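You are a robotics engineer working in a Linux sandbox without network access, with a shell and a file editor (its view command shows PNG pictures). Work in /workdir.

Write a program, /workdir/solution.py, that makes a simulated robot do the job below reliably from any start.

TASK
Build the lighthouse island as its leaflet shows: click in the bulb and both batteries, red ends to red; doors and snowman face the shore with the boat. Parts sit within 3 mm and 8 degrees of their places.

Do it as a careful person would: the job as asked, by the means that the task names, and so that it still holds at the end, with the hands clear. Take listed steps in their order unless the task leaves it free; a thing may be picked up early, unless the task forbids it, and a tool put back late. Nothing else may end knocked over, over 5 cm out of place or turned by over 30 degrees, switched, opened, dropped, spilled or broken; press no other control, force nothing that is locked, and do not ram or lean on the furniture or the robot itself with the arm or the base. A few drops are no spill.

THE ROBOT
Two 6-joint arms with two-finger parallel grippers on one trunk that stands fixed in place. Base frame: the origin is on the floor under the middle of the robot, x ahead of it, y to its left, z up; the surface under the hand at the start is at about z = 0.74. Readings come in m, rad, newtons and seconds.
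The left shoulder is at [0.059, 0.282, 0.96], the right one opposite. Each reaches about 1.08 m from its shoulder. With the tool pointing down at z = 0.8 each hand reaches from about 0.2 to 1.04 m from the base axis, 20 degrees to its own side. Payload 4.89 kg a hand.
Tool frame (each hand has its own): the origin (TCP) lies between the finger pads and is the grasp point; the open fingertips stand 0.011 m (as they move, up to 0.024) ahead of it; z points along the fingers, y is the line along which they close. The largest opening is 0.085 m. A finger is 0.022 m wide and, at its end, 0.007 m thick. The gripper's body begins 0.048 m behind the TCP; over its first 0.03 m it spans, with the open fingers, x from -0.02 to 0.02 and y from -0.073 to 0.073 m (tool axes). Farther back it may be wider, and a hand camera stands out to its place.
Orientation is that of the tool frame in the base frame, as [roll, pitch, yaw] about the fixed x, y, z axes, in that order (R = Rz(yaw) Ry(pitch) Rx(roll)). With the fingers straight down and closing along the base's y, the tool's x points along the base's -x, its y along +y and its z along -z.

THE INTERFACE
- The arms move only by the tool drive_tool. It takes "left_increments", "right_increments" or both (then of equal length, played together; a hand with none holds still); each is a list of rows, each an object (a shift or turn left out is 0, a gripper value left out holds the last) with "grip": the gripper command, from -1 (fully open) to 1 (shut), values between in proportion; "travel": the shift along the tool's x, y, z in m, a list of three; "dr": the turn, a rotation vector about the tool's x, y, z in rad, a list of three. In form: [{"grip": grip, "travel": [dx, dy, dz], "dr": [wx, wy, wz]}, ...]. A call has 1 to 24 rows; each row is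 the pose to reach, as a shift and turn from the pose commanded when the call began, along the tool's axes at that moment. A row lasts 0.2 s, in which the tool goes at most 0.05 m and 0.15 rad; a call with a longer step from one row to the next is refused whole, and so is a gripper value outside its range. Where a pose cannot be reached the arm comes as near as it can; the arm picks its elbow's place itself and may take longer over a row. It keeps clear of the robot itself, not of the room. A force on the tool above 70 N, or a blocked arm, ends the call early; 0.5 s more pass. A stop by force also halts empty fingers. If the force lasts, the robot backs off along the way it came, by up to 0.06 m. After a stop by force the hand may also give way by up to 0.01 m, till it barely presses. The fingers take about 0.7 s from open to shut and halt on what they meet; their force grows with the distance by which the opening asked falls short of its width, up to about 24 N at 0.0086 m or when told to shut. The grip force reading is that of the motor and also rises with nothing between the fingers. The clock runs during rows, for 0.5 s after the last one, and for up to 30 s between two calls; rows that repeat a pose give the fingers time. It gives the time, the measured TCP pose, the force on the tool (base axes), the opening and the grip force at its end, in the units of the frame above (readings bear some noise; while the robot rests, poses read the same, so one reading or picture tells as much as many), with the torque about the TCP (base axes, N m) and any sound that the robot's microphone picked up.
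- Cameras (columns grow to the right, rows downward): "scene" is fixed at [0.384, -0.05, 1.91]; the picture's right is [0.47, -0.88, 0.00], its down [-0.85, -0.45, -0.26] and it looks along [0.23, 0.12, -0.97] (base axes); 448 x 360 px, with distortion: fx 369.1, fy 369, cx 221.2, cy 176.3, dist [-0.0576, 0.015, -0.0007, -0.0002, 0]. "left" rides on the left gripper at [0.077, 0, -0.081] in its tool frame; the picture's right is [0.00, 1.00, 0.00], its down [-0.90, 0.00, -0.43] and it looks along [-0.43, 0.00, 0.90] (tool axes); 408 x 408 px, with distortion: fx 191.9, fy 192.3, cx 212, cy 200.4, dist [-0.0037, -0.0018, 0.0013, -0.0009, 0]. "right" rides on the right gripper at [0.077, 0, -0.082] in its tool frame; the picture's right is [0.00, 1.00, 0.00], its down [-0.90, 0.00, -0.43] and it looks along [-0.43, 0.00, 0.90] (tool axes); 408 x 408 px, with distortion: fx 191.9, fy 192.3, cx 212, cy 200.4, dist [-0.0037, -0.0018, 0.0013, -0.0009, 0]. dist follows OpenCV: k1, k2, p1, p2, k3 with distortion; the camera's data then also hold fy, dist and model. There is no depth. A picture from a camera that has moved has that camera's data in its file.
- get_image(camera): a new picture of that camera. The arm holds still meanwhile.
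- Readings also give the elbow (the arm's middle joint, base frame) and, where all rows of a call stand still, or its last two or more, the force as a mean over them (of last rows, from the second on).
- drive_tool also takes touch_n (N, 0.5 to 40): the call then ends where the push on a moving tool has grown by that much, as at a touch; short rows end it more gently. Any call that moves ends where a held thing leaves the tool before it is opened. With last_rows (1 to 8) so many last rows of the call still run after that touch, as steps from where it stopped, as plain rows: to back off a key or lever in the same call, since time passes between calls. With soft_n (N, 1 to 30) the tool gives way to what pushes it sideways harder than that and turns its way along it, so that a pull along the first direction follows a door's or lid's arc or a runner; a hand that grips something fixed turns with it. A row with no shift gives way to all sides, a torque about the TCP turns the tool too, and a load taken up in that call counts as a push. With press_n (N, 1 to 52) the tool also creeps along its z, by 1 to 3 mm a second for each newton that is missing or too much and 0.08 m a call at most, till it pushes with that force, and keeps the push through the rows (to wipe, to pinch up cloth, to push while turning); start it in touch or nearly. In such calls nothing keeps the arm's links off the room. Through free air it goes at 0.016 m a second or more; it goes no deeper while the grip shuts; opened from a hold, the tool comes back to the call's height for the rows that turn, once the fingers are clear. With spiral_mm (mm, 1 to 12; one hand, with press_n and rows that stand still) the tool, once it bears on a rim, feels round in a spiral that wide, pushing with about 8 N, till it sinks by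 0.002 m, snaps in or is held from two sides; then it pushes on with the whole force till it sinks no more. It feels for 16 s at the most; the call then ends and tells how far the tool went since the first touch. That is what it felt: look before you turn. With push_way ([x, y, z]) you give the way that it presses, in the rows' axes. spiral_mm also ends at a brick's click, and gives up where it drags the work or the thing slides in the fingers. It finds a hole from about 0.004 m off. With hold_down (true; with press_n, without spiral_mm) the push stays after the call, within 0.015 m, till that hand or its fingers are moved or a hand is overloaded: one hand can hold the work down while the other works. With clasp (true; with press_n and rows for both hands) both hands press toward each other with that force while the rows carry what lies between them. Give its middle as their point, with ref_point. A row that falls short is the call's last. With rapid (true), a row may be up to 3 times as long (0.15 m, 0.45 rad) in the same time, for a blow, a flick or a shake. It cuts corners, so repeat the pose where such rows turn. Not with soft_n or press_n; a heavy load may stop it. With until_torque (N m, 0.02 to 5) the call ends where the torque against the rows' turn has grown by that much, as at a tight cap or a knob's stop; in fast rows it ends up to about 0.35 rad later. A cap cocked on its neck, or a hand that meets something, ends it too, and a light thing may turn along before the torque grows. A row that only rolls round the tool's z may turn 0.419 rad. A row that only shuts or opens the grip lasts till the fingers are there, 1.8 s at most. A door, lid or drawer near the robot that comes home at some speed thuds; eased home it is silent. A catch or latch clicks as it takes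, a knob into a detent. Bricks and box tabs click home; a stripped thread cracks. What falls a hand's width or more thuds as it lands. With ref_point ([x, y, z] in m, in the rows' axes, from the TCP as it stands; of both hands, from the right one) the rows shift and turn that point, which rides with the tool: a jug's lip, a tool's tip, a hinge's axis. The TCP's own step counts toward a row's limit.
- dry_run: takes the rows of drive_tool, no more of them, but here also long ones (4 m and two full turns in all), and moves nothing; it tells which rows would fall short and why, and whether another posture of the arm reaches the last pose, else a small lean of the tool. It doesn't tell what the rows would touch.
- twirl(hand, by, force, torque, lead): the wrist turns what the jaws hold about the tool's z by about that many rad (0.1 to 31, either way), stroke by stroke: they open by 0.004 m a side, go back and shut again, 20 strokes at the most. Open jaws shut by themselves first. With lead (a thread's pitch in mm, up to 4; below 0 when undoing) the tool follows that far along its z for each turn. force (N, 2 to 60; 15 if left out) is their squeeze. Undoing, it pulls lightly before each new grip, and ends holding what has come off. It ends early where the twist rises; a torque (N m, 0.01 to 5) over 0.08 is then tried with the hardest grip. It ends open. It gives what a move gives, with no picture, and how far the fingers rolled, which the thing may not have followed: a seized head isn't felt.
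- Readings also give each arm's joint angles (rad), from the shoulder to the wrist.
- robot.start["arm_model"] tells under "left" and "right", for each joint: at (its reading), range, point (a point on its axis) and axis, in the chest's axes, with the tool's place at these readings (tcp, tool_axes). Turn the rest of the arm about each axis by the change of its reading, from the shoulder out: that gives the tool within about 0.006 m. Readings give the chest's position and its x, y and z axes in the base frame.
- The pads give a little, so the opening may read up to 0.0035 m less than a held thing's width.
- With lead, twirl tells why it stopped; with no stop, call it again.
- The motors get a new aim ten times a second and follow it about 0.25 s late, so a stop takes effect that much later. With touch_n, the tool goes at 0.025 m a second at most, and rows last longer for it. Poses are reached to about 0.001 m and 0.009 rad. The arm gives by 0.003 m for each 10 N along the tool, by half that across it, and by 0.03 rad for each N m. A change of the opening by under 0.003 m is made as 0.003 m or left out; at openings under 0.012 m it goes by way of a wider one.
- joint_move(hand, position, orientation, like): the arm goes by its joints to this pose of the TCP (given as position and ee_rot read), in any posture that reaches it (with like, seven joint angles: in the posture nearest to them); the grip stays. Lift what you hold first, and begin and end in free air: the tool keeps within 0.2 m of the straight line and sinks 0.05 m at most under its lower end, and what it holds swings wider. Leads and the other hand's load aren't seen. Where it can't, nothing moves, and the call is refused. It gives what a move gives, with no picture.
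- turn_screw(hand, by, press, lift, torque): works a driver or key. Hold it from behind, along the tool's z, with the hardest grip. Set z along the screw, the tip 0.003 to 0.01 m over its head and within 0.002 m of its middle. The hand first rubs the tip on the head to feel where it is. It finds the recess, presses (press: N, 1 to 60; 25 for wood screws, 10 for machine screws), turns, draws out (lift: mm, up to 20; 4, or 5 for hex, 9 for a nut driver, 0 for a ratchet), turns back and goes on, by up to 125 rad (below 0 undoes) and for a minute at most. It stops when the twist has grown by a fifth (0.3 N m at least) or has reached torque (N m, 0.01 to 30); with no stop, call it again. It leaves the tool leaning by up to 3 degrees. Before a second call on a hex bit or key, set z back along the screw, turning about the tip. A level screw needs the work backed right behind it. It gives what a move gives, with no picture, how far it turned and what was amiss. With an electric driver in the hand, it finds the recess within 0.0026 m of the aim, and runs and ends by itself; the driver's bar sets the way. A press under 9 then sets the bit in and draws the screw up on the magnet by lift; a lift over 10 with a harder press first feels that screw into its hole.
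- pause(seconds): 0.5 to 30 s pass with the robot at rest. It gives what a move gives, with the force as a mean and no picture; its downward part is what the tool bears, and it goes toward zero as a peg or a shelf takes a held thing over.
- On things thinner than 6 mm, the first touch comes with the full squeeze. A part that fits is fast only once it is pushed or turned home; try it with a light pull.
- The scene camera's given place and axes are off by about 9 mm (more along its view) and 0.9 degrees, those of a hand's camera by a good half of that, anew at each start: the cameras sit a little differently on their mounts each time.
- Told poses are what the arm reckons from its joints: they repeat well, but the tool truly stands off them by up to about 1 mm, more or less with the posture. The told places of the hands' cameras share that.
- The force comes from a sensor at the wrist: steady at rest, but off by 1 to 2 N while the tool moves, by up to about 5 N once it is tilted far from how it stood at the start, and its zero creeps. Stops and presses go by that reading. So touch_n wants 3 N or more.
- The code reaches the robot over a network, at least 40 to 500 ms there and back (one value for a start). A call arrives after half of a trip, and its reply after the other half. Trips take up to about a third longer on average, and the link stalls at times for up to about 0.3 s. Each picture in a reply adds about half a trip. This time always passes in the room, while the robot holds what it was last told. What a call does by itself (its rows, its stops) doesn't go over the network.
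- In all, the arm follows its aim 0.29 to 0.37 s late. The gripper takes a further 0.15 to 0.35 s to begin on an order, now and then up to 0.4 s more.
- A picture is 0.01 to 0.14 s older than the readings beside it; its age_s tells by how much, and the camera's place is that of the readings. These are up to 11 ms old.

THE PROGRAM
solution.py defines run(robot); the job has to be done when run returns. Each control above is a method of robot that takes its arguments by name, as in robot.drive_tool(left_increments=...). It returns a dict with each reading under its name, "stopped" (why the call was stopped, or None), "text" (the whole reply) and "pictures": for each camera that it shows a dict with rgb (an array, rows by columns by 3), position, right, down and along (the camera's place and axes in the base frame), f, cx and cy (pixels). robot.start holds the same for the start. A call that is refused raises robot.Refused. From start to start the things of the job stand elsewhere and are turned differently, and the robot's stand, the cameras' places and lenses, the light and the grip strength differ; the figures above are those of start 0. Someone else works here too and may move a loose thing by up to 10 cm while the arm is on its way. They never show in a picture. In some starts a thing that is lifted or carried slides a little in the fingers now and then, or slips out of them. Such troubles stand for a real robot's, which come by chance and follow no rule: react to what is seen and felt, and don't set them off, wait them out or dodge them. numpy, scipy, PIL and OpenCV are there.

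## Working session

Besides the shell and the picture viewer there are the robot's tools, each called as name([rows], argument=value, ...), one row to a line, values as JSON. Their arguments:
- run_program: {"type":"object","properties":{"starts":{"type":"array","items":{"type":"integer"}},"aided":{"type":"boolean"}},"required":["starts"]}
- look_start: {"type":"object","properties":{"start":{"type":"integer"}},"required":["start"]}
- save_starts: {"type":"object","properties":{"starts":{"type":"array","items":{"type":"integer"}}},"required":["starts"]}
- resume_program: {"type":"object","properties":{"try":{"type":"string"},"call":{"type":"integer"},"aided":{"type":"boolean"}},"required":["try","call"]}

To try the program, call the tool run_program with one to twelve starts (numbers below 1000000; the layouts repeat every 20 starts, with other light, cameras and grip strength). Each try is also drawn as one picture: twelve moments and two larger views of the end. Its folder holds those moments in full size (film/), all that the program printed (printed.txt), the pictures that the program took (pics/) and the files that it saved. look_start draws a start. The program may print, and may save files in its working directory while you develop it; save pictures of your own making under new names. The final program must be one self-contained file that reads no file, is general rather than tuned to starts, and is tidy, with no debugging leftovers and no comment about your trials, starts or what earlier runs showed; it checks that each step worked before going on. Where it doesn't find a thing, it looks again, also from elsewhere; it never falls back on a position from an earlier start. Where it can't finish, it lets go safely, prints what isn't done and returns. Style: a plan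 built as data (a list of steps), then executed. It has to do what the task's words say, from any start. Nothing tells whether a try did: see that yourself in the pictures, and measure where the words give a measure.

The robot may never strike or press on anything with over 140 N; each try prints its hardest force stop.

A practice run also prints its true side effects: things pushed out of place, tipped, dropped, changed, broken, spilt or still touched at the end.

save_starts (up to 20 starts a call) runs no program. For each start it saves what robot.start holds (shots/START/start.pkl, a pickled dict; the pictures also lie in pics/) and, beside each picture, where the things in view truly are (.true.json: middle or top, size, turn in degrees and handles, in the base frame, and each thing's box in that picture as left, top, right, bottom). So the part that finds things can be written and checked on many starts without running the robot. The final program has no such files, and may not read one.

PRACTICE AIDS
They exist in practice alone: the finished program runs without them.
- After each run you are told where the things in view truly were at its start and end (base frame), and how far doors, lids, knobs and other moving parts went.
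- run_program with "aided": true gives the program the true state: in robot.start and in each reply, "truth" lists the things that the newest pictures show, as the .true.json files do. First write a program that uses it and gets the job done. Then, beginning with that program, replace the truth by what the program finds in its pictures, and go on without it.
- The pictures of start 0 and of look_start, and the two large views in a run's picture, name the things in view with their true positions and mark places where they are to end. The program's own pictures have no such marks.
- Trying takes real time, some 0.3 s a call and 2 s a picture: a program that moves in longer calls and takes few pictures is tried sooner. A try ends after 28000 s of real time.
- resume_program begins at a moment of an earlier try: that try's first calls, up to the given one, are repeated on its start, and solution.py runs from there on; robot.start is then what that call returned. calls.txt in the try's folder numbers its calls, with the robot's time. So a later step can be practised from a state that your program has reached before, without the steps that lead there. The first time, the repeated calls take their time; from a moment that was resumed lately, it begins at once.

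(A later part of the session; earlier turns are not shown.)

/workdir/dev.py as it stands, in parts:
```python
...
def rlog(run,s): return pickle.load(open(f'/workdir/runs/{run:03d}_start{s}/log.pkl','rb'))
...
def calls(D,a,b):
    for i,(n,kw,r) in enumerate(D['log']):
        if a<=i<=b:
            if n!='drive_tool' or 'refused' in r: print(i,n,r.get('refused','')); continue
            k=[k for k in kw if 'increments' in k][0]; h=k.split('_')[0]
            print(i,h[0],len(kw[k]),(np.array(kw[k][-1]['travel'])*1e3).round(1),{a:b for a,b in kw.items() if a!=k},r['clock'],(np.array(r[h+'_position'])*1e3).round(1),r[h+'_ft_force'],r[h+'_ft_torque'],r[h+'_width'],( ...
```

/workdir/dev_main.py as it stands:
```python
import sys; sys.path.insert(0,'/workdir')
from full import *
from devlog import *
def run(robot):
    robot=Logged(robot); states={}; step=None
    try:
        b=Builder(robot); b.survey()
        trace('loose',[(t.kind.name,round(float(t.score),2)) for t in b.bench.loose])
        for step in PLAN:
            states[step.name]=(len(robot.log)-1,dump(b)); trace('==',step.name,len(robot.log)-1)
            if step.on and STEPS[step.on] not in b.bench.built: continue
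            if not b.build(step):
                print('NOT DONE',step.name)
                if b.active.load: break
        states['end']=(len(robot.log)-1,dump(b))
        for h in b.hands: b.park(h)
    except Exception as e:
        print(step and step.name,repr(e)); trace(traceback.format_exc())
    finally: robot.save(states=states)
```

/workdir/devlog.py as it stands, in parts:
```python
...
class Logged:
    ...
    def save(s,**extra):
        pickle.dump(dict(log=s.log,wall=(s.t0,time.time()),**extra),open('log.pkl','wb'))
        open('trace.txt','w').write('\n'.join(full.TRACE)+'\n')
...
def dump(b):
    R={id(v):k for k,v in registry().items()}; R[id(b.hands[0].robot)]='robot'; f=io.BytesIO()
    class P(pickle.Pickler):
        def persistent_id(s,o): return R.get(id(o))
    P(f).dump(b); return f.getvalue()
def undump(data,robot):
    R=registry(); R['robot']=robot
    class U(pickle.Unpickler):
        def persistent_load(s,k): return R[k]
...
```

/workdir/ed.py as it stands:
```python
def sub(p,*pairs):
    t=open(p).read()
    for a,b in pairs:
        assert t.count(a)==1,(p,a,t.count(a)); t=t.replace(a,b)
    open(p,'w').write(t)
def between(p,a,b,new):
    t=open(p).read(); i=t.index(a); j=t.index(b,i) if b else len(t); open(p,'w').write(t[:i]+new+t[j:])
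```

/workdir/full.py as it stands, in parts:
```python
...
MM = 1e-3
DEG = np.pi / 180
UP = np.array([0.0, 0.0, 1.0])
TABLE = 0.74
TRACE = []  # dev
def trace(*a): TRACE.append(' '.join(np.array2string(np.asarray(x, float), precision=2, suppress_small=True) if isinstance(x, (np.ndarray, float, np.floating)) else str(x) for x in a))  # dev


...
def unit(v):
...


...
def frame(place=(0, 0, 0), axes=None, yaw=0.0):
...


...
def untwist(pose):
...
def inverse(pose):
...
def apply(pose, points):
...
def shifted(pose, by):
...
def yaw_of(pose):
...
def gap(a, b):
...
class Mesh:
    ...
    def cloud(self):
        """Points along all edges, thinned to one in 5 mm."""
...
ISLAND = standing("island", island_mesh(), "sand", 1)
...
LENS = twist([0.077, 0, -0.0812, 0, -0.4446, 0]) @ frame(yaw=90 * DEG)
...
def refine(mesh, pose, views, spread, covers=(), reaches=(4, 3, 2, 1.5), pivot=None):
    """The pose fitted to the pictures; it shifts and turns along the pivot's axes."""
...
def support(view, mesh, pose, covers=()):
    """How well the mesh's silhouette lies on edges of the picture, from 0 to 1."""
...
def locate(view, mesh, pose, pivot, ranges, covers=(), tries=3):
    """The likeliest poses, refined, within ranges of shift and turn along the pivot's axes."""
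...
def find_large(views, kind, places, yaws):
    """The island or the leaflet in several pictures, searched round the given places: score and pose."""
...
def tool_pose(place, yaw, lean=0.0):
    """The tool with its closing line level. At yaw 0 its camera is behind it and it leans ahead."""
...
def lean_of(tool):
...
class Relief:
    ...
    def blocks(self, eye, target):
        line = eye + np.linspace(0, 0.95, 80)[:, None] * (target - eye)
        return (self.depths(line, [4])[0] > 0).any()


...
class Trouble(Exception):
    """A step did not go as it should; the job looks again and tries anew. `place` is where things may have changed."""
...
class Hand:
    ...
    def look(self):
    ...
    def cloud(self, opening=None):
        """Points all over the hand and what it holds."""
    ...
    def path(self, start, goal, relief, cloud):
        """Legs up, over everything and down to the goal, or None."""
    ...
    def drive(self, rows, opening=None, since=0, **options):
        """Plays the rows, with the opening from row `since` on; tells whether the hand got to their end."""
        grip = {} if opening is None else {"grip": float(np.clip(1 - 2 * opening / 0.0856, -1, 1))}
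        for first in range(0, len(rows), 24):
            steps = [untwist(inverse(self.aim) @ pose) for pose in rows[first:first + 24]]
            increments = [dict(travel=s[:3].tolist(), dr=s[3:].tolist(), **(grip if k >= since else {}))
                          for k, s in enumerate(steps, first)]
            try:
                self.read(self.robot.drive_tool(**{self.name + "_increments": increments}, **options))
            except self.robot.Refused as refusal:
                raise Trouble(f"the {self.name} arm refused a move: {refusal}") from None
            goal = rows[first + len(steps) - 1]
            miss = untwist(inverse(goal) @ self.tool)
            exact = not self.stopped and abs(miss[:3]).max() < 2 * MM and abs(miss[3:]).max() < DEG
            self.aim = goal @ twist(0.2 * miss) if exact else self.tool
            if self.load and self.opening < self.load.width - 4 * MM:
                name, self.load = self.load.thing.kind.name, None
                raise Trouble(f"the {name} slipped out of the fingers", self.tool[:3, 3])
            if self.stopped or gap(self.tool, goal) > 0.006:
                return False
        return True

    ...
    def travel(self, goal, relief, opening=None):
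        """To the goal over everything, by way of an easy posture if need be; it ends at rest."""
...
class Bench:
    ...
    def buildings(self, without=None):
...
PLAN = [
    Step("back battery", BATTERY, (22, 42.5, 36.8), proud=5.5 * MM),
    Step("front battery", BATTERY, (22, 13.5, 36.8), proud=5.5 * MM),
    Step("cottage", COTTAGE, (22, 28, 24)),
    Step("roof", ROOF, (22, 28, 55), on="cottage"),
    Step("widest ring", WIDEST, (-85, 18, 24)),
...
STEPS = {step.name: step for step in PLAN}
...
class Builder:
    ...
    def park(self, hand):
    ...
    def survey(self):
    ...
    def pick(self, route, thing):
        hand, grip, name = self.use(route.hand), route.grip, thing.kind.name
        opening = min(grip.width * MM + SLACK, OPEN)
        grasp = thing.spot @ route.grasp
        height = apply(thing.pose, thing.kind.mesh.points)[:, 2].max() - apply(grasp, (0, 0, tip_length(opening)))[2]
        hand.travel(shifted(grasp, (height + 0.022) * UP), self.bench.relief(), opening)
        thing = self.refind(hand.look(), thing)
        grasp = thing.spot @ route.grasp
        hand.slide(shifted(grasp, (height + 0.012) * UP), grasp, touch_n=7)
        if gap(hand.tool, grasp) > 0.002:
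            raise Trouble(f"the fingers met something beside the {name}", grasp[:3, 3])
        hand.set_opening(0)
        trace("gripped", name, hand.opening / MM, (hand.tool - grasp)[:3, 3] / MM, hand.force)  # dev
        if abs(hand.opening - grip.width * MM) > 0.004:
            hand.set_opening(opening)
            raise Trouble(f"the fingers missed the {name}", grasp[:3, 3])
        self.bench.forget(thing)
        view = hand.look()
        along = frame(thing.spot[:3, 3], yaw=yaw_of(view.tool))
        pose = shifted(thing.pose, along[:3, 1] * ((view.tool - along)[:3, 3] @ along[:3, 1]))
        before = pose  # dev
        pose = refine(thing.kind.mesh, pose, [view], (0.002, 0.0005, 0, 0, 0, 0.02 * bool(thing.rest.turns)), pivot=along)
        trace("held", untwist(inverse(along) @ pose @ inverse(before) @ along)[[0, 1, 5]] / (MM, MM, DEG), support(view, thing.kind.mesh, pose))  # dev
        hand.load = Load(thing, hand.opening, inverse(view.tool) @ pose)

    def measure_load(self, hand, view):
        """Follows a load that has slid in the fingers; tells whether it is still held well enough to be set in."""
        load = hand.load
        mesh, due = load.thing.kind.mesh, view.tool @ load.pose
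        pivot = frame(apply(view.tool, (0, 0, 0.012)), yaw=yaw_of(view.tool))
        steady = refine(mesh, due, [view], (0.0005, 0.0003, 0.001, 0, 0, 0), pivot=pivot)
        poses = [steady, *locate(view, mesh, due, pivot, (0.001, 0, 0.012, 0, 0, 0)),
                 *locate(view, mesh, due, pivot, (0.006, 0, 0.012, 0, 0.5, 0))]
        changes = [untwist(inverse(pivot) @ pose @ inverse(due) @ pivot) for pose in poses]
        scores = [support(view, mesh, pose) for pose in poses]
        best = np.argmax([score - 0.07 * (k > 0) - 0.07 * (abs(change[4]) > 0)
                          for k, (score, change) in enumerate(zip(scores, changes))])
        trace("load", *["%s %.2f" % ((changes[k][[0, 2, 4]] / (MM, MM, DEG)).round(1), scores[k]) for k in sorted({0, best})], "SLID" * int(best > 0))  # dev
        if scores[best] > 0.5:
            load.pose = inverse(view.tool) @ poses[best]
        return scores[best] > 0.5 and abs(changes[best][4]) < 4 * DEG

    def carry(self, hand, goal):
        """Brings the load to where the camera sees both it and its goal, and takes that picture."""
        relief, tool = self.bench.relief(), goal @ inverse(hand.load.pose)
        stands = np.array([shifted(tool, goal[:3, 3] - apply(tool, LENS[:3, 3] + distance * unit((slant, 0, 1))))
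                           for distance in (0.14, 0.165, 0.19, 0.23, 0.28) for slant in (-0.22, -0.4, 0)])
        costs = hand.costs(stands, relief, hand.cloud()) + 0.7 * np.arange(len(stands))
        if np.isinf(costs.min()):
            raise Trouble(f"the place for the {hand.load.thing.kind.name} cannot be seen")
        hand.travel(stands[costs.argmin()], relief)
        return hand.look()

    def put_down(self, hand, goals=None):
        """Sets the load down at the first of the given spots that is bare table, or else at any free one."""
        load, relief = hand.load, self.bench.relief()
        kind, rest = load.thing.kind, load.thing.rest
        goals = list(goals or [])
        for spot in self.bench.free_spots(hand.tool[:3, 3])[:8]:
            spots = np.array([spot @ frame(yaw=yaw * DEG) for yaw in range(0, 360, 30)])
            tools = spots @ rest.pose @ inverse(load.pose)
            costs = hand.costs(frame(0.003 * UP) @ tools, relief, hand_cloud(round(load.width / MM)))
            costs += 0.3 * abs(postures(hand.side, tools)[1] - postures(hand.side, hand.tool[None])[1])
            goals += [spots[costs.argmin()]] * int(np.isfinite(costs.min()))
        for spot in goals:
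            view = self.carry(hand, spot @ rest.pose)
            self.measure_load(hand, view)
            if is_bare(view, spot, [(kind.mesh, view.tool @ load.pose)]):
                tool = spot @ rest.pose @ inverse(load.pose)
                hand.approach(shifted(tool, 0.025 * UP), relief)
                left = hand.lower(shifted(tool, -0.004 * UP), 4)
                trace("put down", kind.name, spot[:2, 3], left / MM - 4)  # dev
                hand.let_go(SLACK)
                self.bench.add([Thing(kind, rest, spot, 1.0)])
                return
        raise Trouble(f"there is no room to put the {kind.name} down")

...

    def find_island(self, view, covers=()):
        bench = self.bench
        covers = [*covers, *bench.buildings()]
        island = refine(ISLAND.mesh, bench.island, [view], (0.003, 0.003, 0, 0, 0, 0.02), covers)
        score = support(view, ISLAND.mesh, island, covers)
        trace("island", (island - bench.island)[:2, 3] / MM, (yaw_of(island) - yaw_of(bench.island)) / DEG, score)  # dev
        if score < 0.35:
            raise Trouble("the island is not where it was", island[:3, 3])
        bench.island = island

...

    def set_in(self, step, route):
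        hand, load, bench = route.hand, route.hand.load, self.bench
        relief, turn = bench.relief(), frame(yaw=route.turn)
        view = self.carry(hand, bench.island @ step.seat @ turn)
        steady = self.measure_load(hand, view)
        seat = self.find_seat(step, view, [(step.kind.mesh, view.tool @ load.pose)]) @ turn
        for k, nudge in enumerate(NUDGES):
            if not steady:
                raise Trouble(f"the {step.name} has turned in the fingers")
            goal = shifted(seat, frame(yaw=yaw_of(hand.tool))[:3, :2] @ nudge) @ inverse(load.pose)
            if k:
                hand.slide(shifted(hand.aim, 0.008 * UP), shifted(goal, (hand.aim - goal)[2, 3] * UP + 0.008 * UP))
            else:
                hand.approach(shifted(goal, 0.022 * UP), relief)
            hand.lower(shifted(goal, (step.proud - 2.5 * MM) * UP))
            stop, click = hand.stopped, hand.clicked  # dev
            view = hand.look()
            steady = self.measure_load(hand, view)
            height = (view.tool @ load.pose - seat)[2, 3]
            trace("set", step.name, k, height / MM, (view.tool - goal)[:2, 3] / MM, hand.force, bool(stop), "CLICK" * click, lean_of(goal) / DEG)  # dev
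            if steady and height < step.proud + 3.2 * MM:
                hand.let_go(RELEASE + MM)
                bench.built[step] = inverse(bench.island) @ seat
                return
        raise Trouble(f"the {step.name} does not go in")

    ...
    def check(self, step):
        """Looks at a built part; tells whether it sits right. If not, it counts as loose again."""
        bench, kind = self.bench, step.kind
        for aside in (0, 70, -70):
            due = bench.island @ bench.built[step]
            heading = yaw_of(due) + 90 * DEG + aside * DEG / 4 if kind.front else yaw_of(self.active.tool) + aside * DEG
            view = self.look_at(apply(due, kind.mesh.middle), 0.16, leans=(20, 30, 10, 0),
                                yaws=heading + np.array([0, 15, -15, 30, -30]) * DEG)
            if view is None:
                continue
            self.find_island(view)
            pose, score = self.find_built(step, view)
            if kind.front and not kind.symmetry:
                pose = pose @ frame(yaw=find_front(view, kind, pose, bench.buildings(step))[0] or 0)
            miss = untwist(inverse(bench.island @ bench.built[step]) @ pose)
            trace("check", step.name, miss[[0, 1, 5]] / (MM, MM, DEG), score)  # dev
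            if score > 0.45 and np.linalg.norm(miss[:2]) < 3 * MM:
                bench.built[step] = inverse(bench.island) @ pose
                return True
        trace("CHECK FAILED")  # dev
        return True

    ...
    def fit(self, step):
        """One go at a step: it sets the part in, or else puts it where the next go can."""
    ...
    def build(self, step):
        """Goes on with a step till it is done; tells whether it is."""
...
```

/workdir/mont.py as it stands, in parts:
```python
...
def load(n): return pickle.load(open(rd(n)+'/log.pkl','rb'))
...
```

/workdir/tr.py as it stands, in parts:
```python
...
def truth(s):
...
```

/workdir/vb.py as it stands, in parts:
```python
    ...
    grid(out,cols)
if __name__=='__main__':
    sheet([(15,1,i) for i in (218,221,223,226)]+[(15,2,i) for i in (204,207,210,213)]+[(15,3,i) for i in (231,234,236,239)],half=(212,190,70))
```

View /workdir/v/a.png

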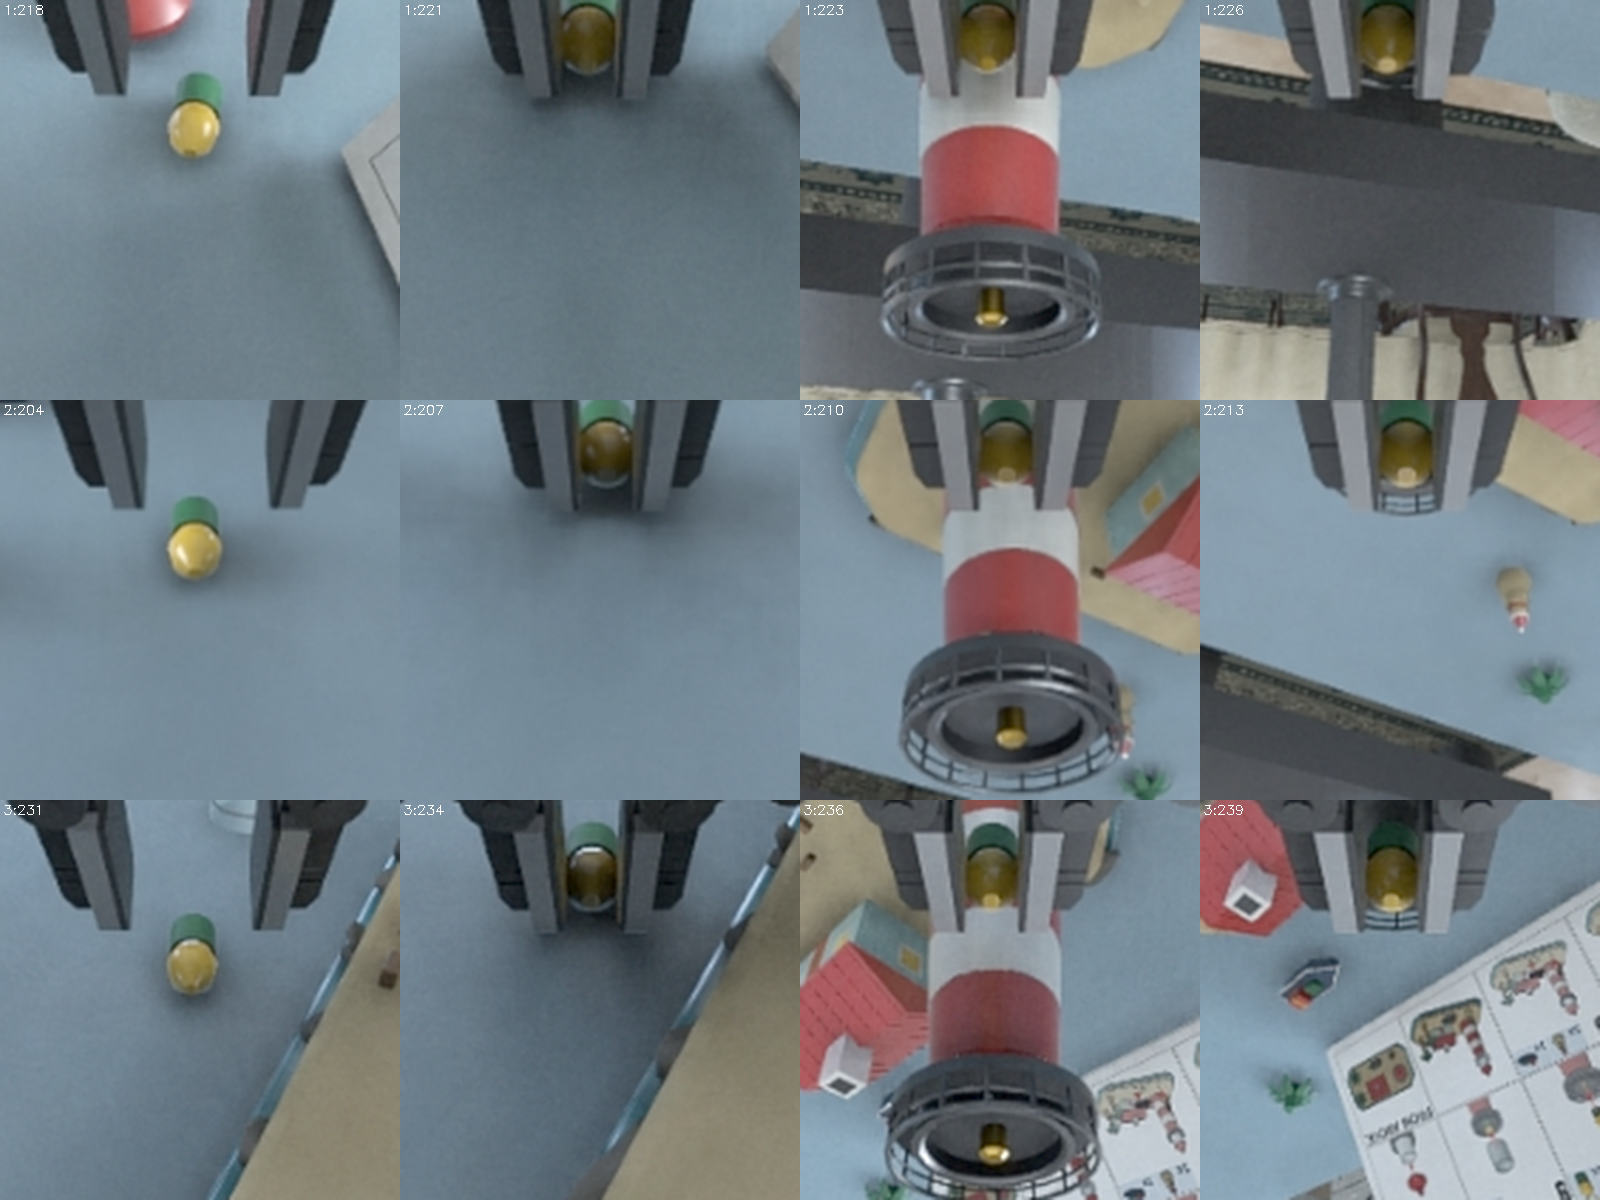

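```bash
cd /workdir && python - <<'P'
from dev import *
for s in range(4):
    D=rlog(15,s); w=D['wall']; print(s,round(w[0]%10000),round(w[1]-w[0]),[r['clock'] for n,k,r in D['log'] if 'clock' in r][-1],len(D['log']))
D=load(9)
print(type(D))
import itertools
L=D['log'] if isinstance(D,dict) else D
for l in L[20:24]:
    print({k:(v if k!='pic' else 0) for k,v in l.items()} if isinstance(l,dict) else l[0])
P
nproc; free -g; du -sh runs; df -h /workdir | tail -1
```

```text
0 1738 254 222.0 127
1 1741 1151 821.4 505
2 1741 756 695.1 361
3 1741 520 481.4 241
<class 'list'>
{'tag': 'pane_pre', 'hand': 'left', 'pic': 0, 'pose': (array([0.928, 0.318, 0.779]), array([[-1.   , -0.   ,  0.003],
       [-0.   ,  1.   ,  0.004],
       [-0.003,  0.004, -1.   ]])), 'truth': None, 'width': 0.0515, 'text': 'taken'}
{'tag': 'pane_own', 'hand': 'left', 'pic': 0, 'pose': (array([0.927, 0.318, 0.9  ]), array([[-1.   , -0.   ,  0.002],
       [-0.   ,  1.   ,  0.004],
       [-0.002,  0.004, -1.   ]])), 'truth': None, 'width': 0.0328, 'text': 'taken'}
{'tag': 'pane_5', 'hand': 'right', 'pic': 0, 'pose': (array([0.5  , 0.031, 0.935]), array([[ 0.   ,  1.   ,  0.005],
       [ 0.   , -0.005,  1.   ],
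       [ 1.   , -0.   , -0.   ]])), 'truth': None, 'width': 0.0853, 'text': 'taken', 'held': (array([0.501, 0.032, 1.027]), array([[-0.   ,  1.   , -0.001],
       [ 0.996,  0.   , -0.087],
       [-0.087, -0.001, -0.996]]))}
{'tag': 'pane_50', 'hand': 'right', 'pic': 0, 'pose': (array([0.5  , 0.032, 0.935]), array([[ 0.   ,  1.   ,  0.005],
       [ 0.   , -0.005,  1.   ],
       [ 1.   , -0.   , -0.   ]])), 'truth': None, 'width': 0.0853, 'text': 'taken', 'held': (array([0.501, 0.051, 1.017]), array([[ 0.001,  1.   ,  0.003],
       [ 0.646,  0.002, -0.764],
       [-0.764,  0.003, -0.646]]))}
2
               total        used        free      shared  buff/cache   available
Mem:               3           0           3           0           0           3
Swap:              0           0           0
916M	runs
/dev/vda        252G  2.3G   79G   3% /
```

```bash
cd /workdir && python - <<'P'
from tr import *
for s in range(20):
    for t in truth(s):
        if 'bulb' in t['name'] or 'batter' in t['name'] or 'cell' in t['name']: print(s,t)
L=__import__('mont').load(9)
for l in L:
    if l.get('truth'):
        print(l['tag'],[t for t in l['truth'] if 'bulb' in t['name']][:1]); 
P
grep -l bulb runs/*/printed.txt | head; ls runs; ls runs/015_start1 runs/015_start1/pics | head -20
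```

```text
runs/015_start2/printed.txt
runs/015_start3/printed.txt
002_start0
003_start0
004_start0
005_start0
006_start0
007_start0
008_start0
009_start0
010_start0
010_start5
010_start8
011_start0
012_start0
012_start1
012_start2
013_start3
014_start0
014_start1
014_start2
014_start3
015_start0
015_start1
015_start2
015_start3
runs/015_start1:
calls.txt
film
film.png
log.pkl
pics
printed.txt
solution.py
trace.txt

runs/015_start1/pics:
000_left.json
000_left.png
000_right.json
000_right.png
000_scene.json
000_scene.png
004_left.json
004_left.png
006_left.json
```

```bash
cd /workdir && python - <<'P'
from dev import *
D=rlog(15,2); calls(D,341,351)
print(D['log'][344][2]['text'][:600])
calls(D,223,227); calls(D,235,240)
D=rlog(15,1); calls(D,223,236)
P
```

```text
341 r 15 [ 187.5 -513.  -234.6] {} 654.7 [ 360.3 -519.4 1029.8] [-0.6, 0.7, -0.3] [-0.12, -0.1, -0.02] 0.0848  
342 l 16 [-418.2 -385.1  220. ] {} 659.0 [780.2 136.  808.5] [-0.3, 0.8, 0.7] [-0.09, -0.06, -0.01] 0.04  
343 get_image 
344 l 3 [ 0.1  0.3 36.2] {'touch_n': 7} 662.0 [780.8 136.2 773. ] [0.1, 0.2, 1.4] [-0.01, 0.0, 0.01] 0.04  
345 l 7 [  -8.5   -1.4 -157. ] {} 664.4 [788.5 138.4 929.6] [-0.1, 0.8, -0.2] [-0.1, -0.03, -0.01] 0.0848  
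346 get_image 
347 l 5 [  9.5  -0.5 120.3] {} 667.2 [779.7 136.  809.4] [-0.1, 1.1, 1.8] [-0.14, -0.03, 0.0] 0.0392  
348 get_image 
349 l 3 [-0.1 -0.  36.4] {'touch_n': 7} 670.2 [780.2 135.8 773.1] [-0.6, 1.4, 1.3] [-0.17, -0.11, 0.0] 0.0392  
350 l 1 [0. 0. 0.] {} 672.0 [780.2 135.8 773.1] [-0.3, 1.2, 1.4] [-0.15, -0.08, 0.01] 0.0256  
351 get_image 
clock: 662.0
left_position: [0.7808, 0.1362, 0.773]
left_ee_rot: [-3.142, -0.003, -2.726]
left_ft_force: [0.1, 0.2, 1.4]
left_ft_torque: [-0.01, 0.0, 0.01]
left_width: 0.04
left_finger_force: 0.0
left_joint angles: [0.201, 0.897, 0.0, 1.237, 2.133, 1.569, 0.616]
left_elbow: [0.3841, 0.347, 1.2248]
right_position: [0.3604, -0.5194, 1.0298]
right_ee_rot: [3.14, 0.001, 3.141]
right_ft_force: [-0.6, 0.3, -0.3]
right_ft_torque: [-0.06, -0.11, -0.02]
right_width: 0.0848
right_finger_force: 0.1
right_joint angles: [-0.757, -0.49, 0.0, 2.222, 1.73, 1.571, -0.757]
right_elbow: [-0.08, -0.277, 1.335]
le
223 l 6 [ 37.7  -3.  131.7] {} 429.5 [491.7 196.4 798.8] [0.1, 0.4, 2.3] [-0.06, 0.14, -0.01] 0.0284  
224 get_image 
225 l 3 [10.3  0.4 28.6] {'touch_n': 7} 432.3 [491.8 196.8 768.5] [-0.1, 0.3, 1.5] [-0.03, 0.07, -0.02] 0.0284  
226 l 1 [0. 0. 0.] {} 434.1 [491.3 196.9 772.4] [-2.8, 1.3, 12.0] [0.01, -0.02, 0.0] 0.0  
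227 l 1 [0. 0. 0.] {} 436.1 [491.2 196.9 772.7] [-0.2, 0.3, 1.2] [-0.04, 0.04, -0.03] 0.028  
235 get_image 
236 l 4 [10.  -0.  28.9] {'touch_n': 7} 451.5 [454.1 142.3 767.5] [0.0, 0.6, 1.3] [-0.15, 0.01, 0.01] 0.028  
237 l 1 [0. 0. 0.] {} 453.3 [454.1 141.8 768.5] [0.0, 1.1, 3.3] [-0.09, 0.11, 0.04] 0.0128  
238 get_image 
239 l 20 [ -20.8 -245.1 -112.4] {} 455.3 [455.9 141.3 795.9] [-0.6, 1.0, 0.4] [-0.13, -0.05, -0.05] 0.0 stopped in row 3 (left hand): the held thing left the tool;  
240 l 11 [ -48.3   -7.6 -125.5] {} 458.6 [464.3 143.2 930.5] [-0.7, 0.7, 0.4] [-0.08, -0.1, -0.02] 0.0848  
223 get_image 
224 l 5 [94.  -0.3 18.1] {} 418.8 [464.4  91.5 958.6] [-2.0, -1.7, 1.3] [0.11, -0.42, -0.08] 0.0143  
225 l 12 [-22.3  -0.1   2.5] {'touch_n': 6} 422.0 [464.8  91.5 936.4] [-2.2, -1.6, 2.7] [0.12, -0.54, -0.02] 0.0143  
226 get_image 
227 l 1 [0. 0. 0.] {} 423.8 [464.8  91.5 936.4] [-2.4, -1.7, 2.1] [0.12, -0.52, -0.03] 0.0227  
228 l 15 [61.8 -0.1 20.5] {} 427.8 [438.3  84.6 995.9] [-0.3, 0.2, -0.3] [-0.03, -0.06, 0.0] 0.0227  
229 get_image 
230 l 1 [0. 0. 0.] {} 429.6 [438.4  84.6 995.9] [-0.4, 0.1, -0.3] [-0.01, -0.06, 0.01] 0.0  
231 l 2 [ 0.  -0.1 28.3] {} 430.8 [438.4  84.3 967.5] [-0.3, 0.1, 0.1] [-0.02, -0.05, 0.02] 0.0  
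232 l 8 [ 0.  -0.  14.1] {'touch_n': 4} 433.3 [438.4  84.2 953. ] [-0.1, 0.2, 0.0] [-0.03, -0.02, 0.02] 0.0  
233 l 5 [0. 0. 0.] {'press_n': 12} 435.1 [439.8  83.9 947. ] [-0.8, 1.1, 11.7] [0.01, -0.11, 0.03] 0.0  
234 l 5 [0. 0. 0.] {'press_n': 20} 436.9 [439.9  83.8 946.6] [-0.9, 1.4, 20.5] [-0.01, -0.26, 0.05] 0.0  
235 l 5 [0. 0. 0.] {'press_n': 28} 438.8 [440.3  83.5 946. ] [-1.1, 1.0, 28.9] [0.04, -0.35, 0.03] 0.0  
236 l 2 [  1.2   0.5 -33.5] {} 440.1 [437.   84.5 967.2] [-0.6, 0.3, 0.0] [-0.06, -0.08, -0.02] 0.0  
```

```bash
cd /workdir && python - <<'P'
from ed import *
G='src/g_job.py'
between(G,'    def measure_load(','    def put_down(','''    def measure_load(self, hand, view):
        """Follows a load that has slid in the fingers; tells whether it is still held well enough to be set in."""
        load = hand.load
        mesh, due = load.thing.kind.mesh, view.tool @ load.pose
        pivot = frame(apply(view.tool, (0, 0, 0.012)), yaw=yaw_of(view.tool))

        def change(pose):
            return untwist(inverse(pivot) @ pose @ inverse(due) @ pivot)

        steady = refine(mesh, due, [view], (0.0003, 0.0003, 0.0005, 0, 0, 0), pivot=pivot)
        sunk = locate(view, mesh, due, pivot, (0.0005, 0, 0.012, 0, 0.05, 0))
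        turned = [pose for pose in locate(view, mesh, due, pivot, (0.006, 0, 0.012, 0, 0.5, 0))
                  if abs(change(pose)[4]) > 4 * DEG]
        poses = [steady, *sunk, *turned]
        scores = [support(view, mesh, pose) for pose in poses]
        best = np.argmax(scores - np.repeat((0, 0.07, 0.2), (1, len(sunk), len(turned))))
        trace("load", *["%s %.2f" % ((change(poses[k])[[0, 2, 4]] / (MM, MM, DEG)).round(1), scores[k]) for k in sorted({0, best})], "SLID" * int(best > 0))  # dev
        if scores[best] > 0.5:
            load.pose = inverse(view.tool) @ poses[best]
        return scores[best] > 0.5 and abs(change(poses[best])[4]) < 4 * DEG

    def carry(self, hand, goal):
        """Brings the load to where the camera sees both it and its goal. Seen from the side, that takes two pictures."""
        relief, tool = self.bench.relief(), goal @ inverse(hand.load.pose)
        stands = np.array([shifted(tool, goal[:3, 3] - apply(tool, LENS[:3, 3] + distance * unit((slant, 0, 1))))
                           for distance in (0.14, 0.165, 0.19, 0.23, 0.28) for slant in (-0.22, -0.4, 0)])
        costs = hand.costs(stands, relief, hand.cloud()) + 0.7 * np.arange(len(stands))
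        if np.isinf(costs.min()):
            raise Trouble(f"the place for the {hand.load.thing.kind.name} cannot be seen")
        stand, views = stands[costs.argmin()], []
        if abs(lean_of(tool)) > 45 * DEG:
            others = np.array([shifted(stand, aside * stand[:3, 1] + 0.03 * UP) for aside in (0.07, -0.07)])
            hand.travel(others[hand.costs(others, relief, hand.cloud()).argmin()], relief)
            views.append(hand.look())
        hand.travel(stand, relief)
        return [hand.look(), *views]

''')
sub(G,('''            view = self.carry(hand, spot @ rest.pose)
''','''            view = self.carry(hand, spot @ rest.pose)[0]
'''),
('''            tools = spots @ rest.pose @ inverse(load.pose)
            costs = hand.costs(frame(0.003 * UP) @ tools,''','''            tools = spots @ rest.pose @ inverse(load.pose)
            costs = hand.costs(frame(0.008 * UP) @ tools,'''),
('''        if gap(hand.tool, grasp) > 0.002:''','''        if gap(hand.tool, grasp) > (0.002 if hand.stopped else 0.004):'''))
between(G,'    def find_island(','    def set_in(','''    def find_island(self, views, covers=()):
        """Follows the island in close pictures; if it has been moved, it is looked for anew."""
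        bench = self.bench
        covers = [*covers, *bench.buildings()]
        island = refine(ISLAND.mesh, bench.island, views, (0.003, 0.003, 0, 0, 0, 0.02), covers)
        score = support(views[0], ISLAND.mesh, island, covers)
        trace("island", (island - bench.island)[:2, 3] / MM, (yaw_of(island) - yaw_of(bench.island)) / DEG, score)  # dev
        if score < 0.4:
            self.recover_island()
            raise Trouble("the island is not where it was", bench.island[:3, 3])
        bench.island = island

    def recover_island(self):
        bench, hand, views = self.bench, self.active, []
        for aside in (-0.05, 0.05):
            place = np.array([min(bench.island[0, 3], 0.72) - 0.04, bench.island[1, 3] + aside, TABLE + 0.3])
            hand.travel(tool_pose(place, 0), bench.relief())
            views.append(hand.look())
        score, island = find_large(views, ISLAND, [bench.island[:3, 3]], yaw_of(bench.island) + np.arange(12) * 30 * DEG)
        bench.island = refine(ISLAND.mesh, island, views, (0.01, 0.01, 0, 0, 0, 0.05), reaches=(7, 5, 4, 3, 2, 1.5))
        trace("island anew", score, bench.island[:2, 3], support(views[0], ISLAND.mesh, bench.island))  # dev

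    def find_built(self, step, views, covers=()):
        """The pose of a built part in the pictures, and how well it shows."""
        mesh, due = step.kind.mesh, self.bench.island @ self.bench.built[step]
        covers = [*covers, *self.bench.buildings(step)]
        ranges = np.array((0.004, 0.004, 0.002 * (len(views) > 1), 0, 0, 0.05 * bool(step.kind.symmetry)))
        poses = [refine(mesh, pose, views, ranges / 2, covers) for pose in (due, *locate(views[0], mesh, due, due, ranges, covers))]
        return max(((pose, support(views[0], mesh, pose, covers)) for pose in poses), key=lambda found: found[1])

    def find_seat(self, step, views, covers):
        """Where the part goes: on its place, but within the play of the part under it."""
        bench = self.bench
        self.find_island(views, covers)
        seat = bench.island @ step.seat
        if step.on is None:
            return seat
        under = STEPS[step.on]
        pose, score = self.find_built(under, views, covers)
        trace("under", (inverse(bench.island) @ pose - under.seat)[:3, 3] / MM, score)  # dev
        if score < 0.3:
            raise Trouble(f"the {under.name} is not in its place")
        off = (seat - pose)[:3, 3] * (1, 1, 0)
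        place = pose[:3, 3] + unit(off) * min(np.linalg.norm(off), 0.3 * MM * (not step.proud))
        return frame(place + (step.at[2] - under.at[2]) * MM * UP, yaw=yaw_of(pose if under.kind.symmetry else seat))

''')
sub(G,('''        view = self.carry(hand, bench.island @ step.seat @ turn)
        steady = self.measure_load(hand, view)
        seat = self.find_seat(step, view, [(step.kind.mesh, view.tool @ load.pose)]) @ turn
''','''        views = self.carry(hand, bench.island @ step.seat @ turn)
        steady = self.measure_load(hand, views[0])
        seat = self.find_seat(step, views, [(step.kind.mesh, views[0].tool @ load.pose)]) @ turn
'''),
('''            self.find_island(view)
            pose, score = self.find_built(step, view)
''','''            self.find_island([view])
            pose, score = self.find_built(step, [view])
'''))
sub('src/e_arm.py',('''        line = eye + np.linspace(0, 0.95, 80)[:, None] * (target - eye)
''','''        line = np.linspace(eye, target + 0.03 * unit(eye - target), 80)
'''))
sub('solution.py',("""        if b.active.load: break""","""        if b.active.load: break""")) if 0 else None
P
cat > solution.py <<'E'
import sys; sys.path.insert(0,'/workdir')
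from full import *
from devlog import *
import builtins,full
def run(robot):
    robot=Logged(robot); states={}; step=None
    full.print=lambda *a: None
    try:
        b=Builder(robot); b.survey()
        trace('loose',[(t.kind.name,round(float(t.score),2)) for t in b.bench.loose])
        for step in PLAN:
            states[step.name]=(len(robot.log)-1,dump(b)); trace('==',step.name,len(robot.log)-1)
            if step.on and STEPS[step.on] not in b.bench.built: continue
            if not b.build(step):
                trace('NOT DONE',step.name); print('NOT DONE',step.name)
                if b.active.load: break
        states['end']=(len(robot.log)-1,dump(b))
        for h in b.hands: b.park(h)
    except Exception as e:
        print(step and step.name,repr(e)); trace(traceback.format_exc())
    finally: robot.save(states=states)
E
cp solution.py dev_main.py; ./build.sh; python - <<'P'
from dev import *
import time
for s,ii in ((1,(223,226)),(2,(210,213)),(3,(236,239)),(1,(55,)),(1,(76,)),(1,(104,))):
    pass
P
cat > replay.py <<'E'
# feeds a logged run's replies to the current code (only valid while the calls stay the same)
from dev import *
import full,sys
class Fake:
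    class Refused(Exception): pass
    def __init__(s,D,i): s.L=D['log']; s.i=i; s.start=s.L[0][2]
    def nxt(s,name):
        s.i+=1
        while s.L[s.i][0]!=name: s.i+=1
        return s.L[s.i][2]
    def drive_tool(s,**k):
        if s.L[s.i+1][0]!='drive_tool':
            return [r for n,k,r in s.L[:s.i+1] if n=='drive_tool'][-1]
        return s.nxt('drive_tool')
    def get_image(s,**k): r=s.nxt('get_image'); full.TRACE.append('#%d'%s.i); return r
def replay(run,s,name,f):
    D=rlog(run,s); i,data=D['states'][name]; b=undump(data,Fake(D,i)); full.TRACE.clear()
    try: f(b,STEPS[name])
    except Trouble as e: full.TRACE.append('TROUBLE %s'%e)
    print('\n'.join(full.TRACE)); return b
if __name__=='__main__':
    replay(int(sys.argv[1]),int(sys.argv[2]),sys.argv[3],lambda b,st:(b.fit(st),b.check(st)))
E
python replay.py 15 1 "back battery"; python replay.py 15 1 cottage | tail -8; python replay.py 15 1 bulb
```

```text
route right 6.15 74.37 -0. 0.
#50
refind battery 0.65 [ 1.16 -1.42] -0.72
gripped battery 13.6 [ 0.17 -0.05  0.63] [-0.3  0.2  0.3]
#53
held [ 0.24 -0.06 -0.02] 0.74
#55
load [ 0.  -0.1 -0. ] 0.75 
island [0.08 0.33] -0. 0.82
#58
load [-0.1 -0.1  0. ] 0.76 
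set back battery 0 5.83 [-0.71  0.16] [-1.3 -1.1  4.4] False  0.04
#61
touch [0.13 0.15 4.55] [0.1 0.4 0.2] False
press [ 0.23  0.65 -0.25] [-0.9  0.9  9.6] True
#69
island [ 0.23 -0.18] -0.09 0.83
check back battery [-0.37 -0.4  -0.23] 0.72
load [-0.9 -2.  -0. ] 0.41 [-0.2 -5.2 -0.2] 0.90 SLID
island [-0.94 -0.89] -0.12 0.75
#107
load [-0.   0.1 -0. ] 0.80 
set cottage 0 -0.1 [-0.01  0.31] [-0.1  0.2  0.6] True  -0.33
#112
island [0.21 0.99] 0.01 0.69
check cottage [ 0.43 -0.14 -0.09] 0.88
route left 3.1 79.7 10. 285.
#218
refind bulb 0.74 [ 2.12 -0.32] -6.93
gripped bulb 14. [-0.32  0.27 -0.41] [-0.5  0.3  0.4]
#221
held [ 0.32 -0.16 -0.03] 0.81
TROUBLE the left hand was stopped on its way: None
```

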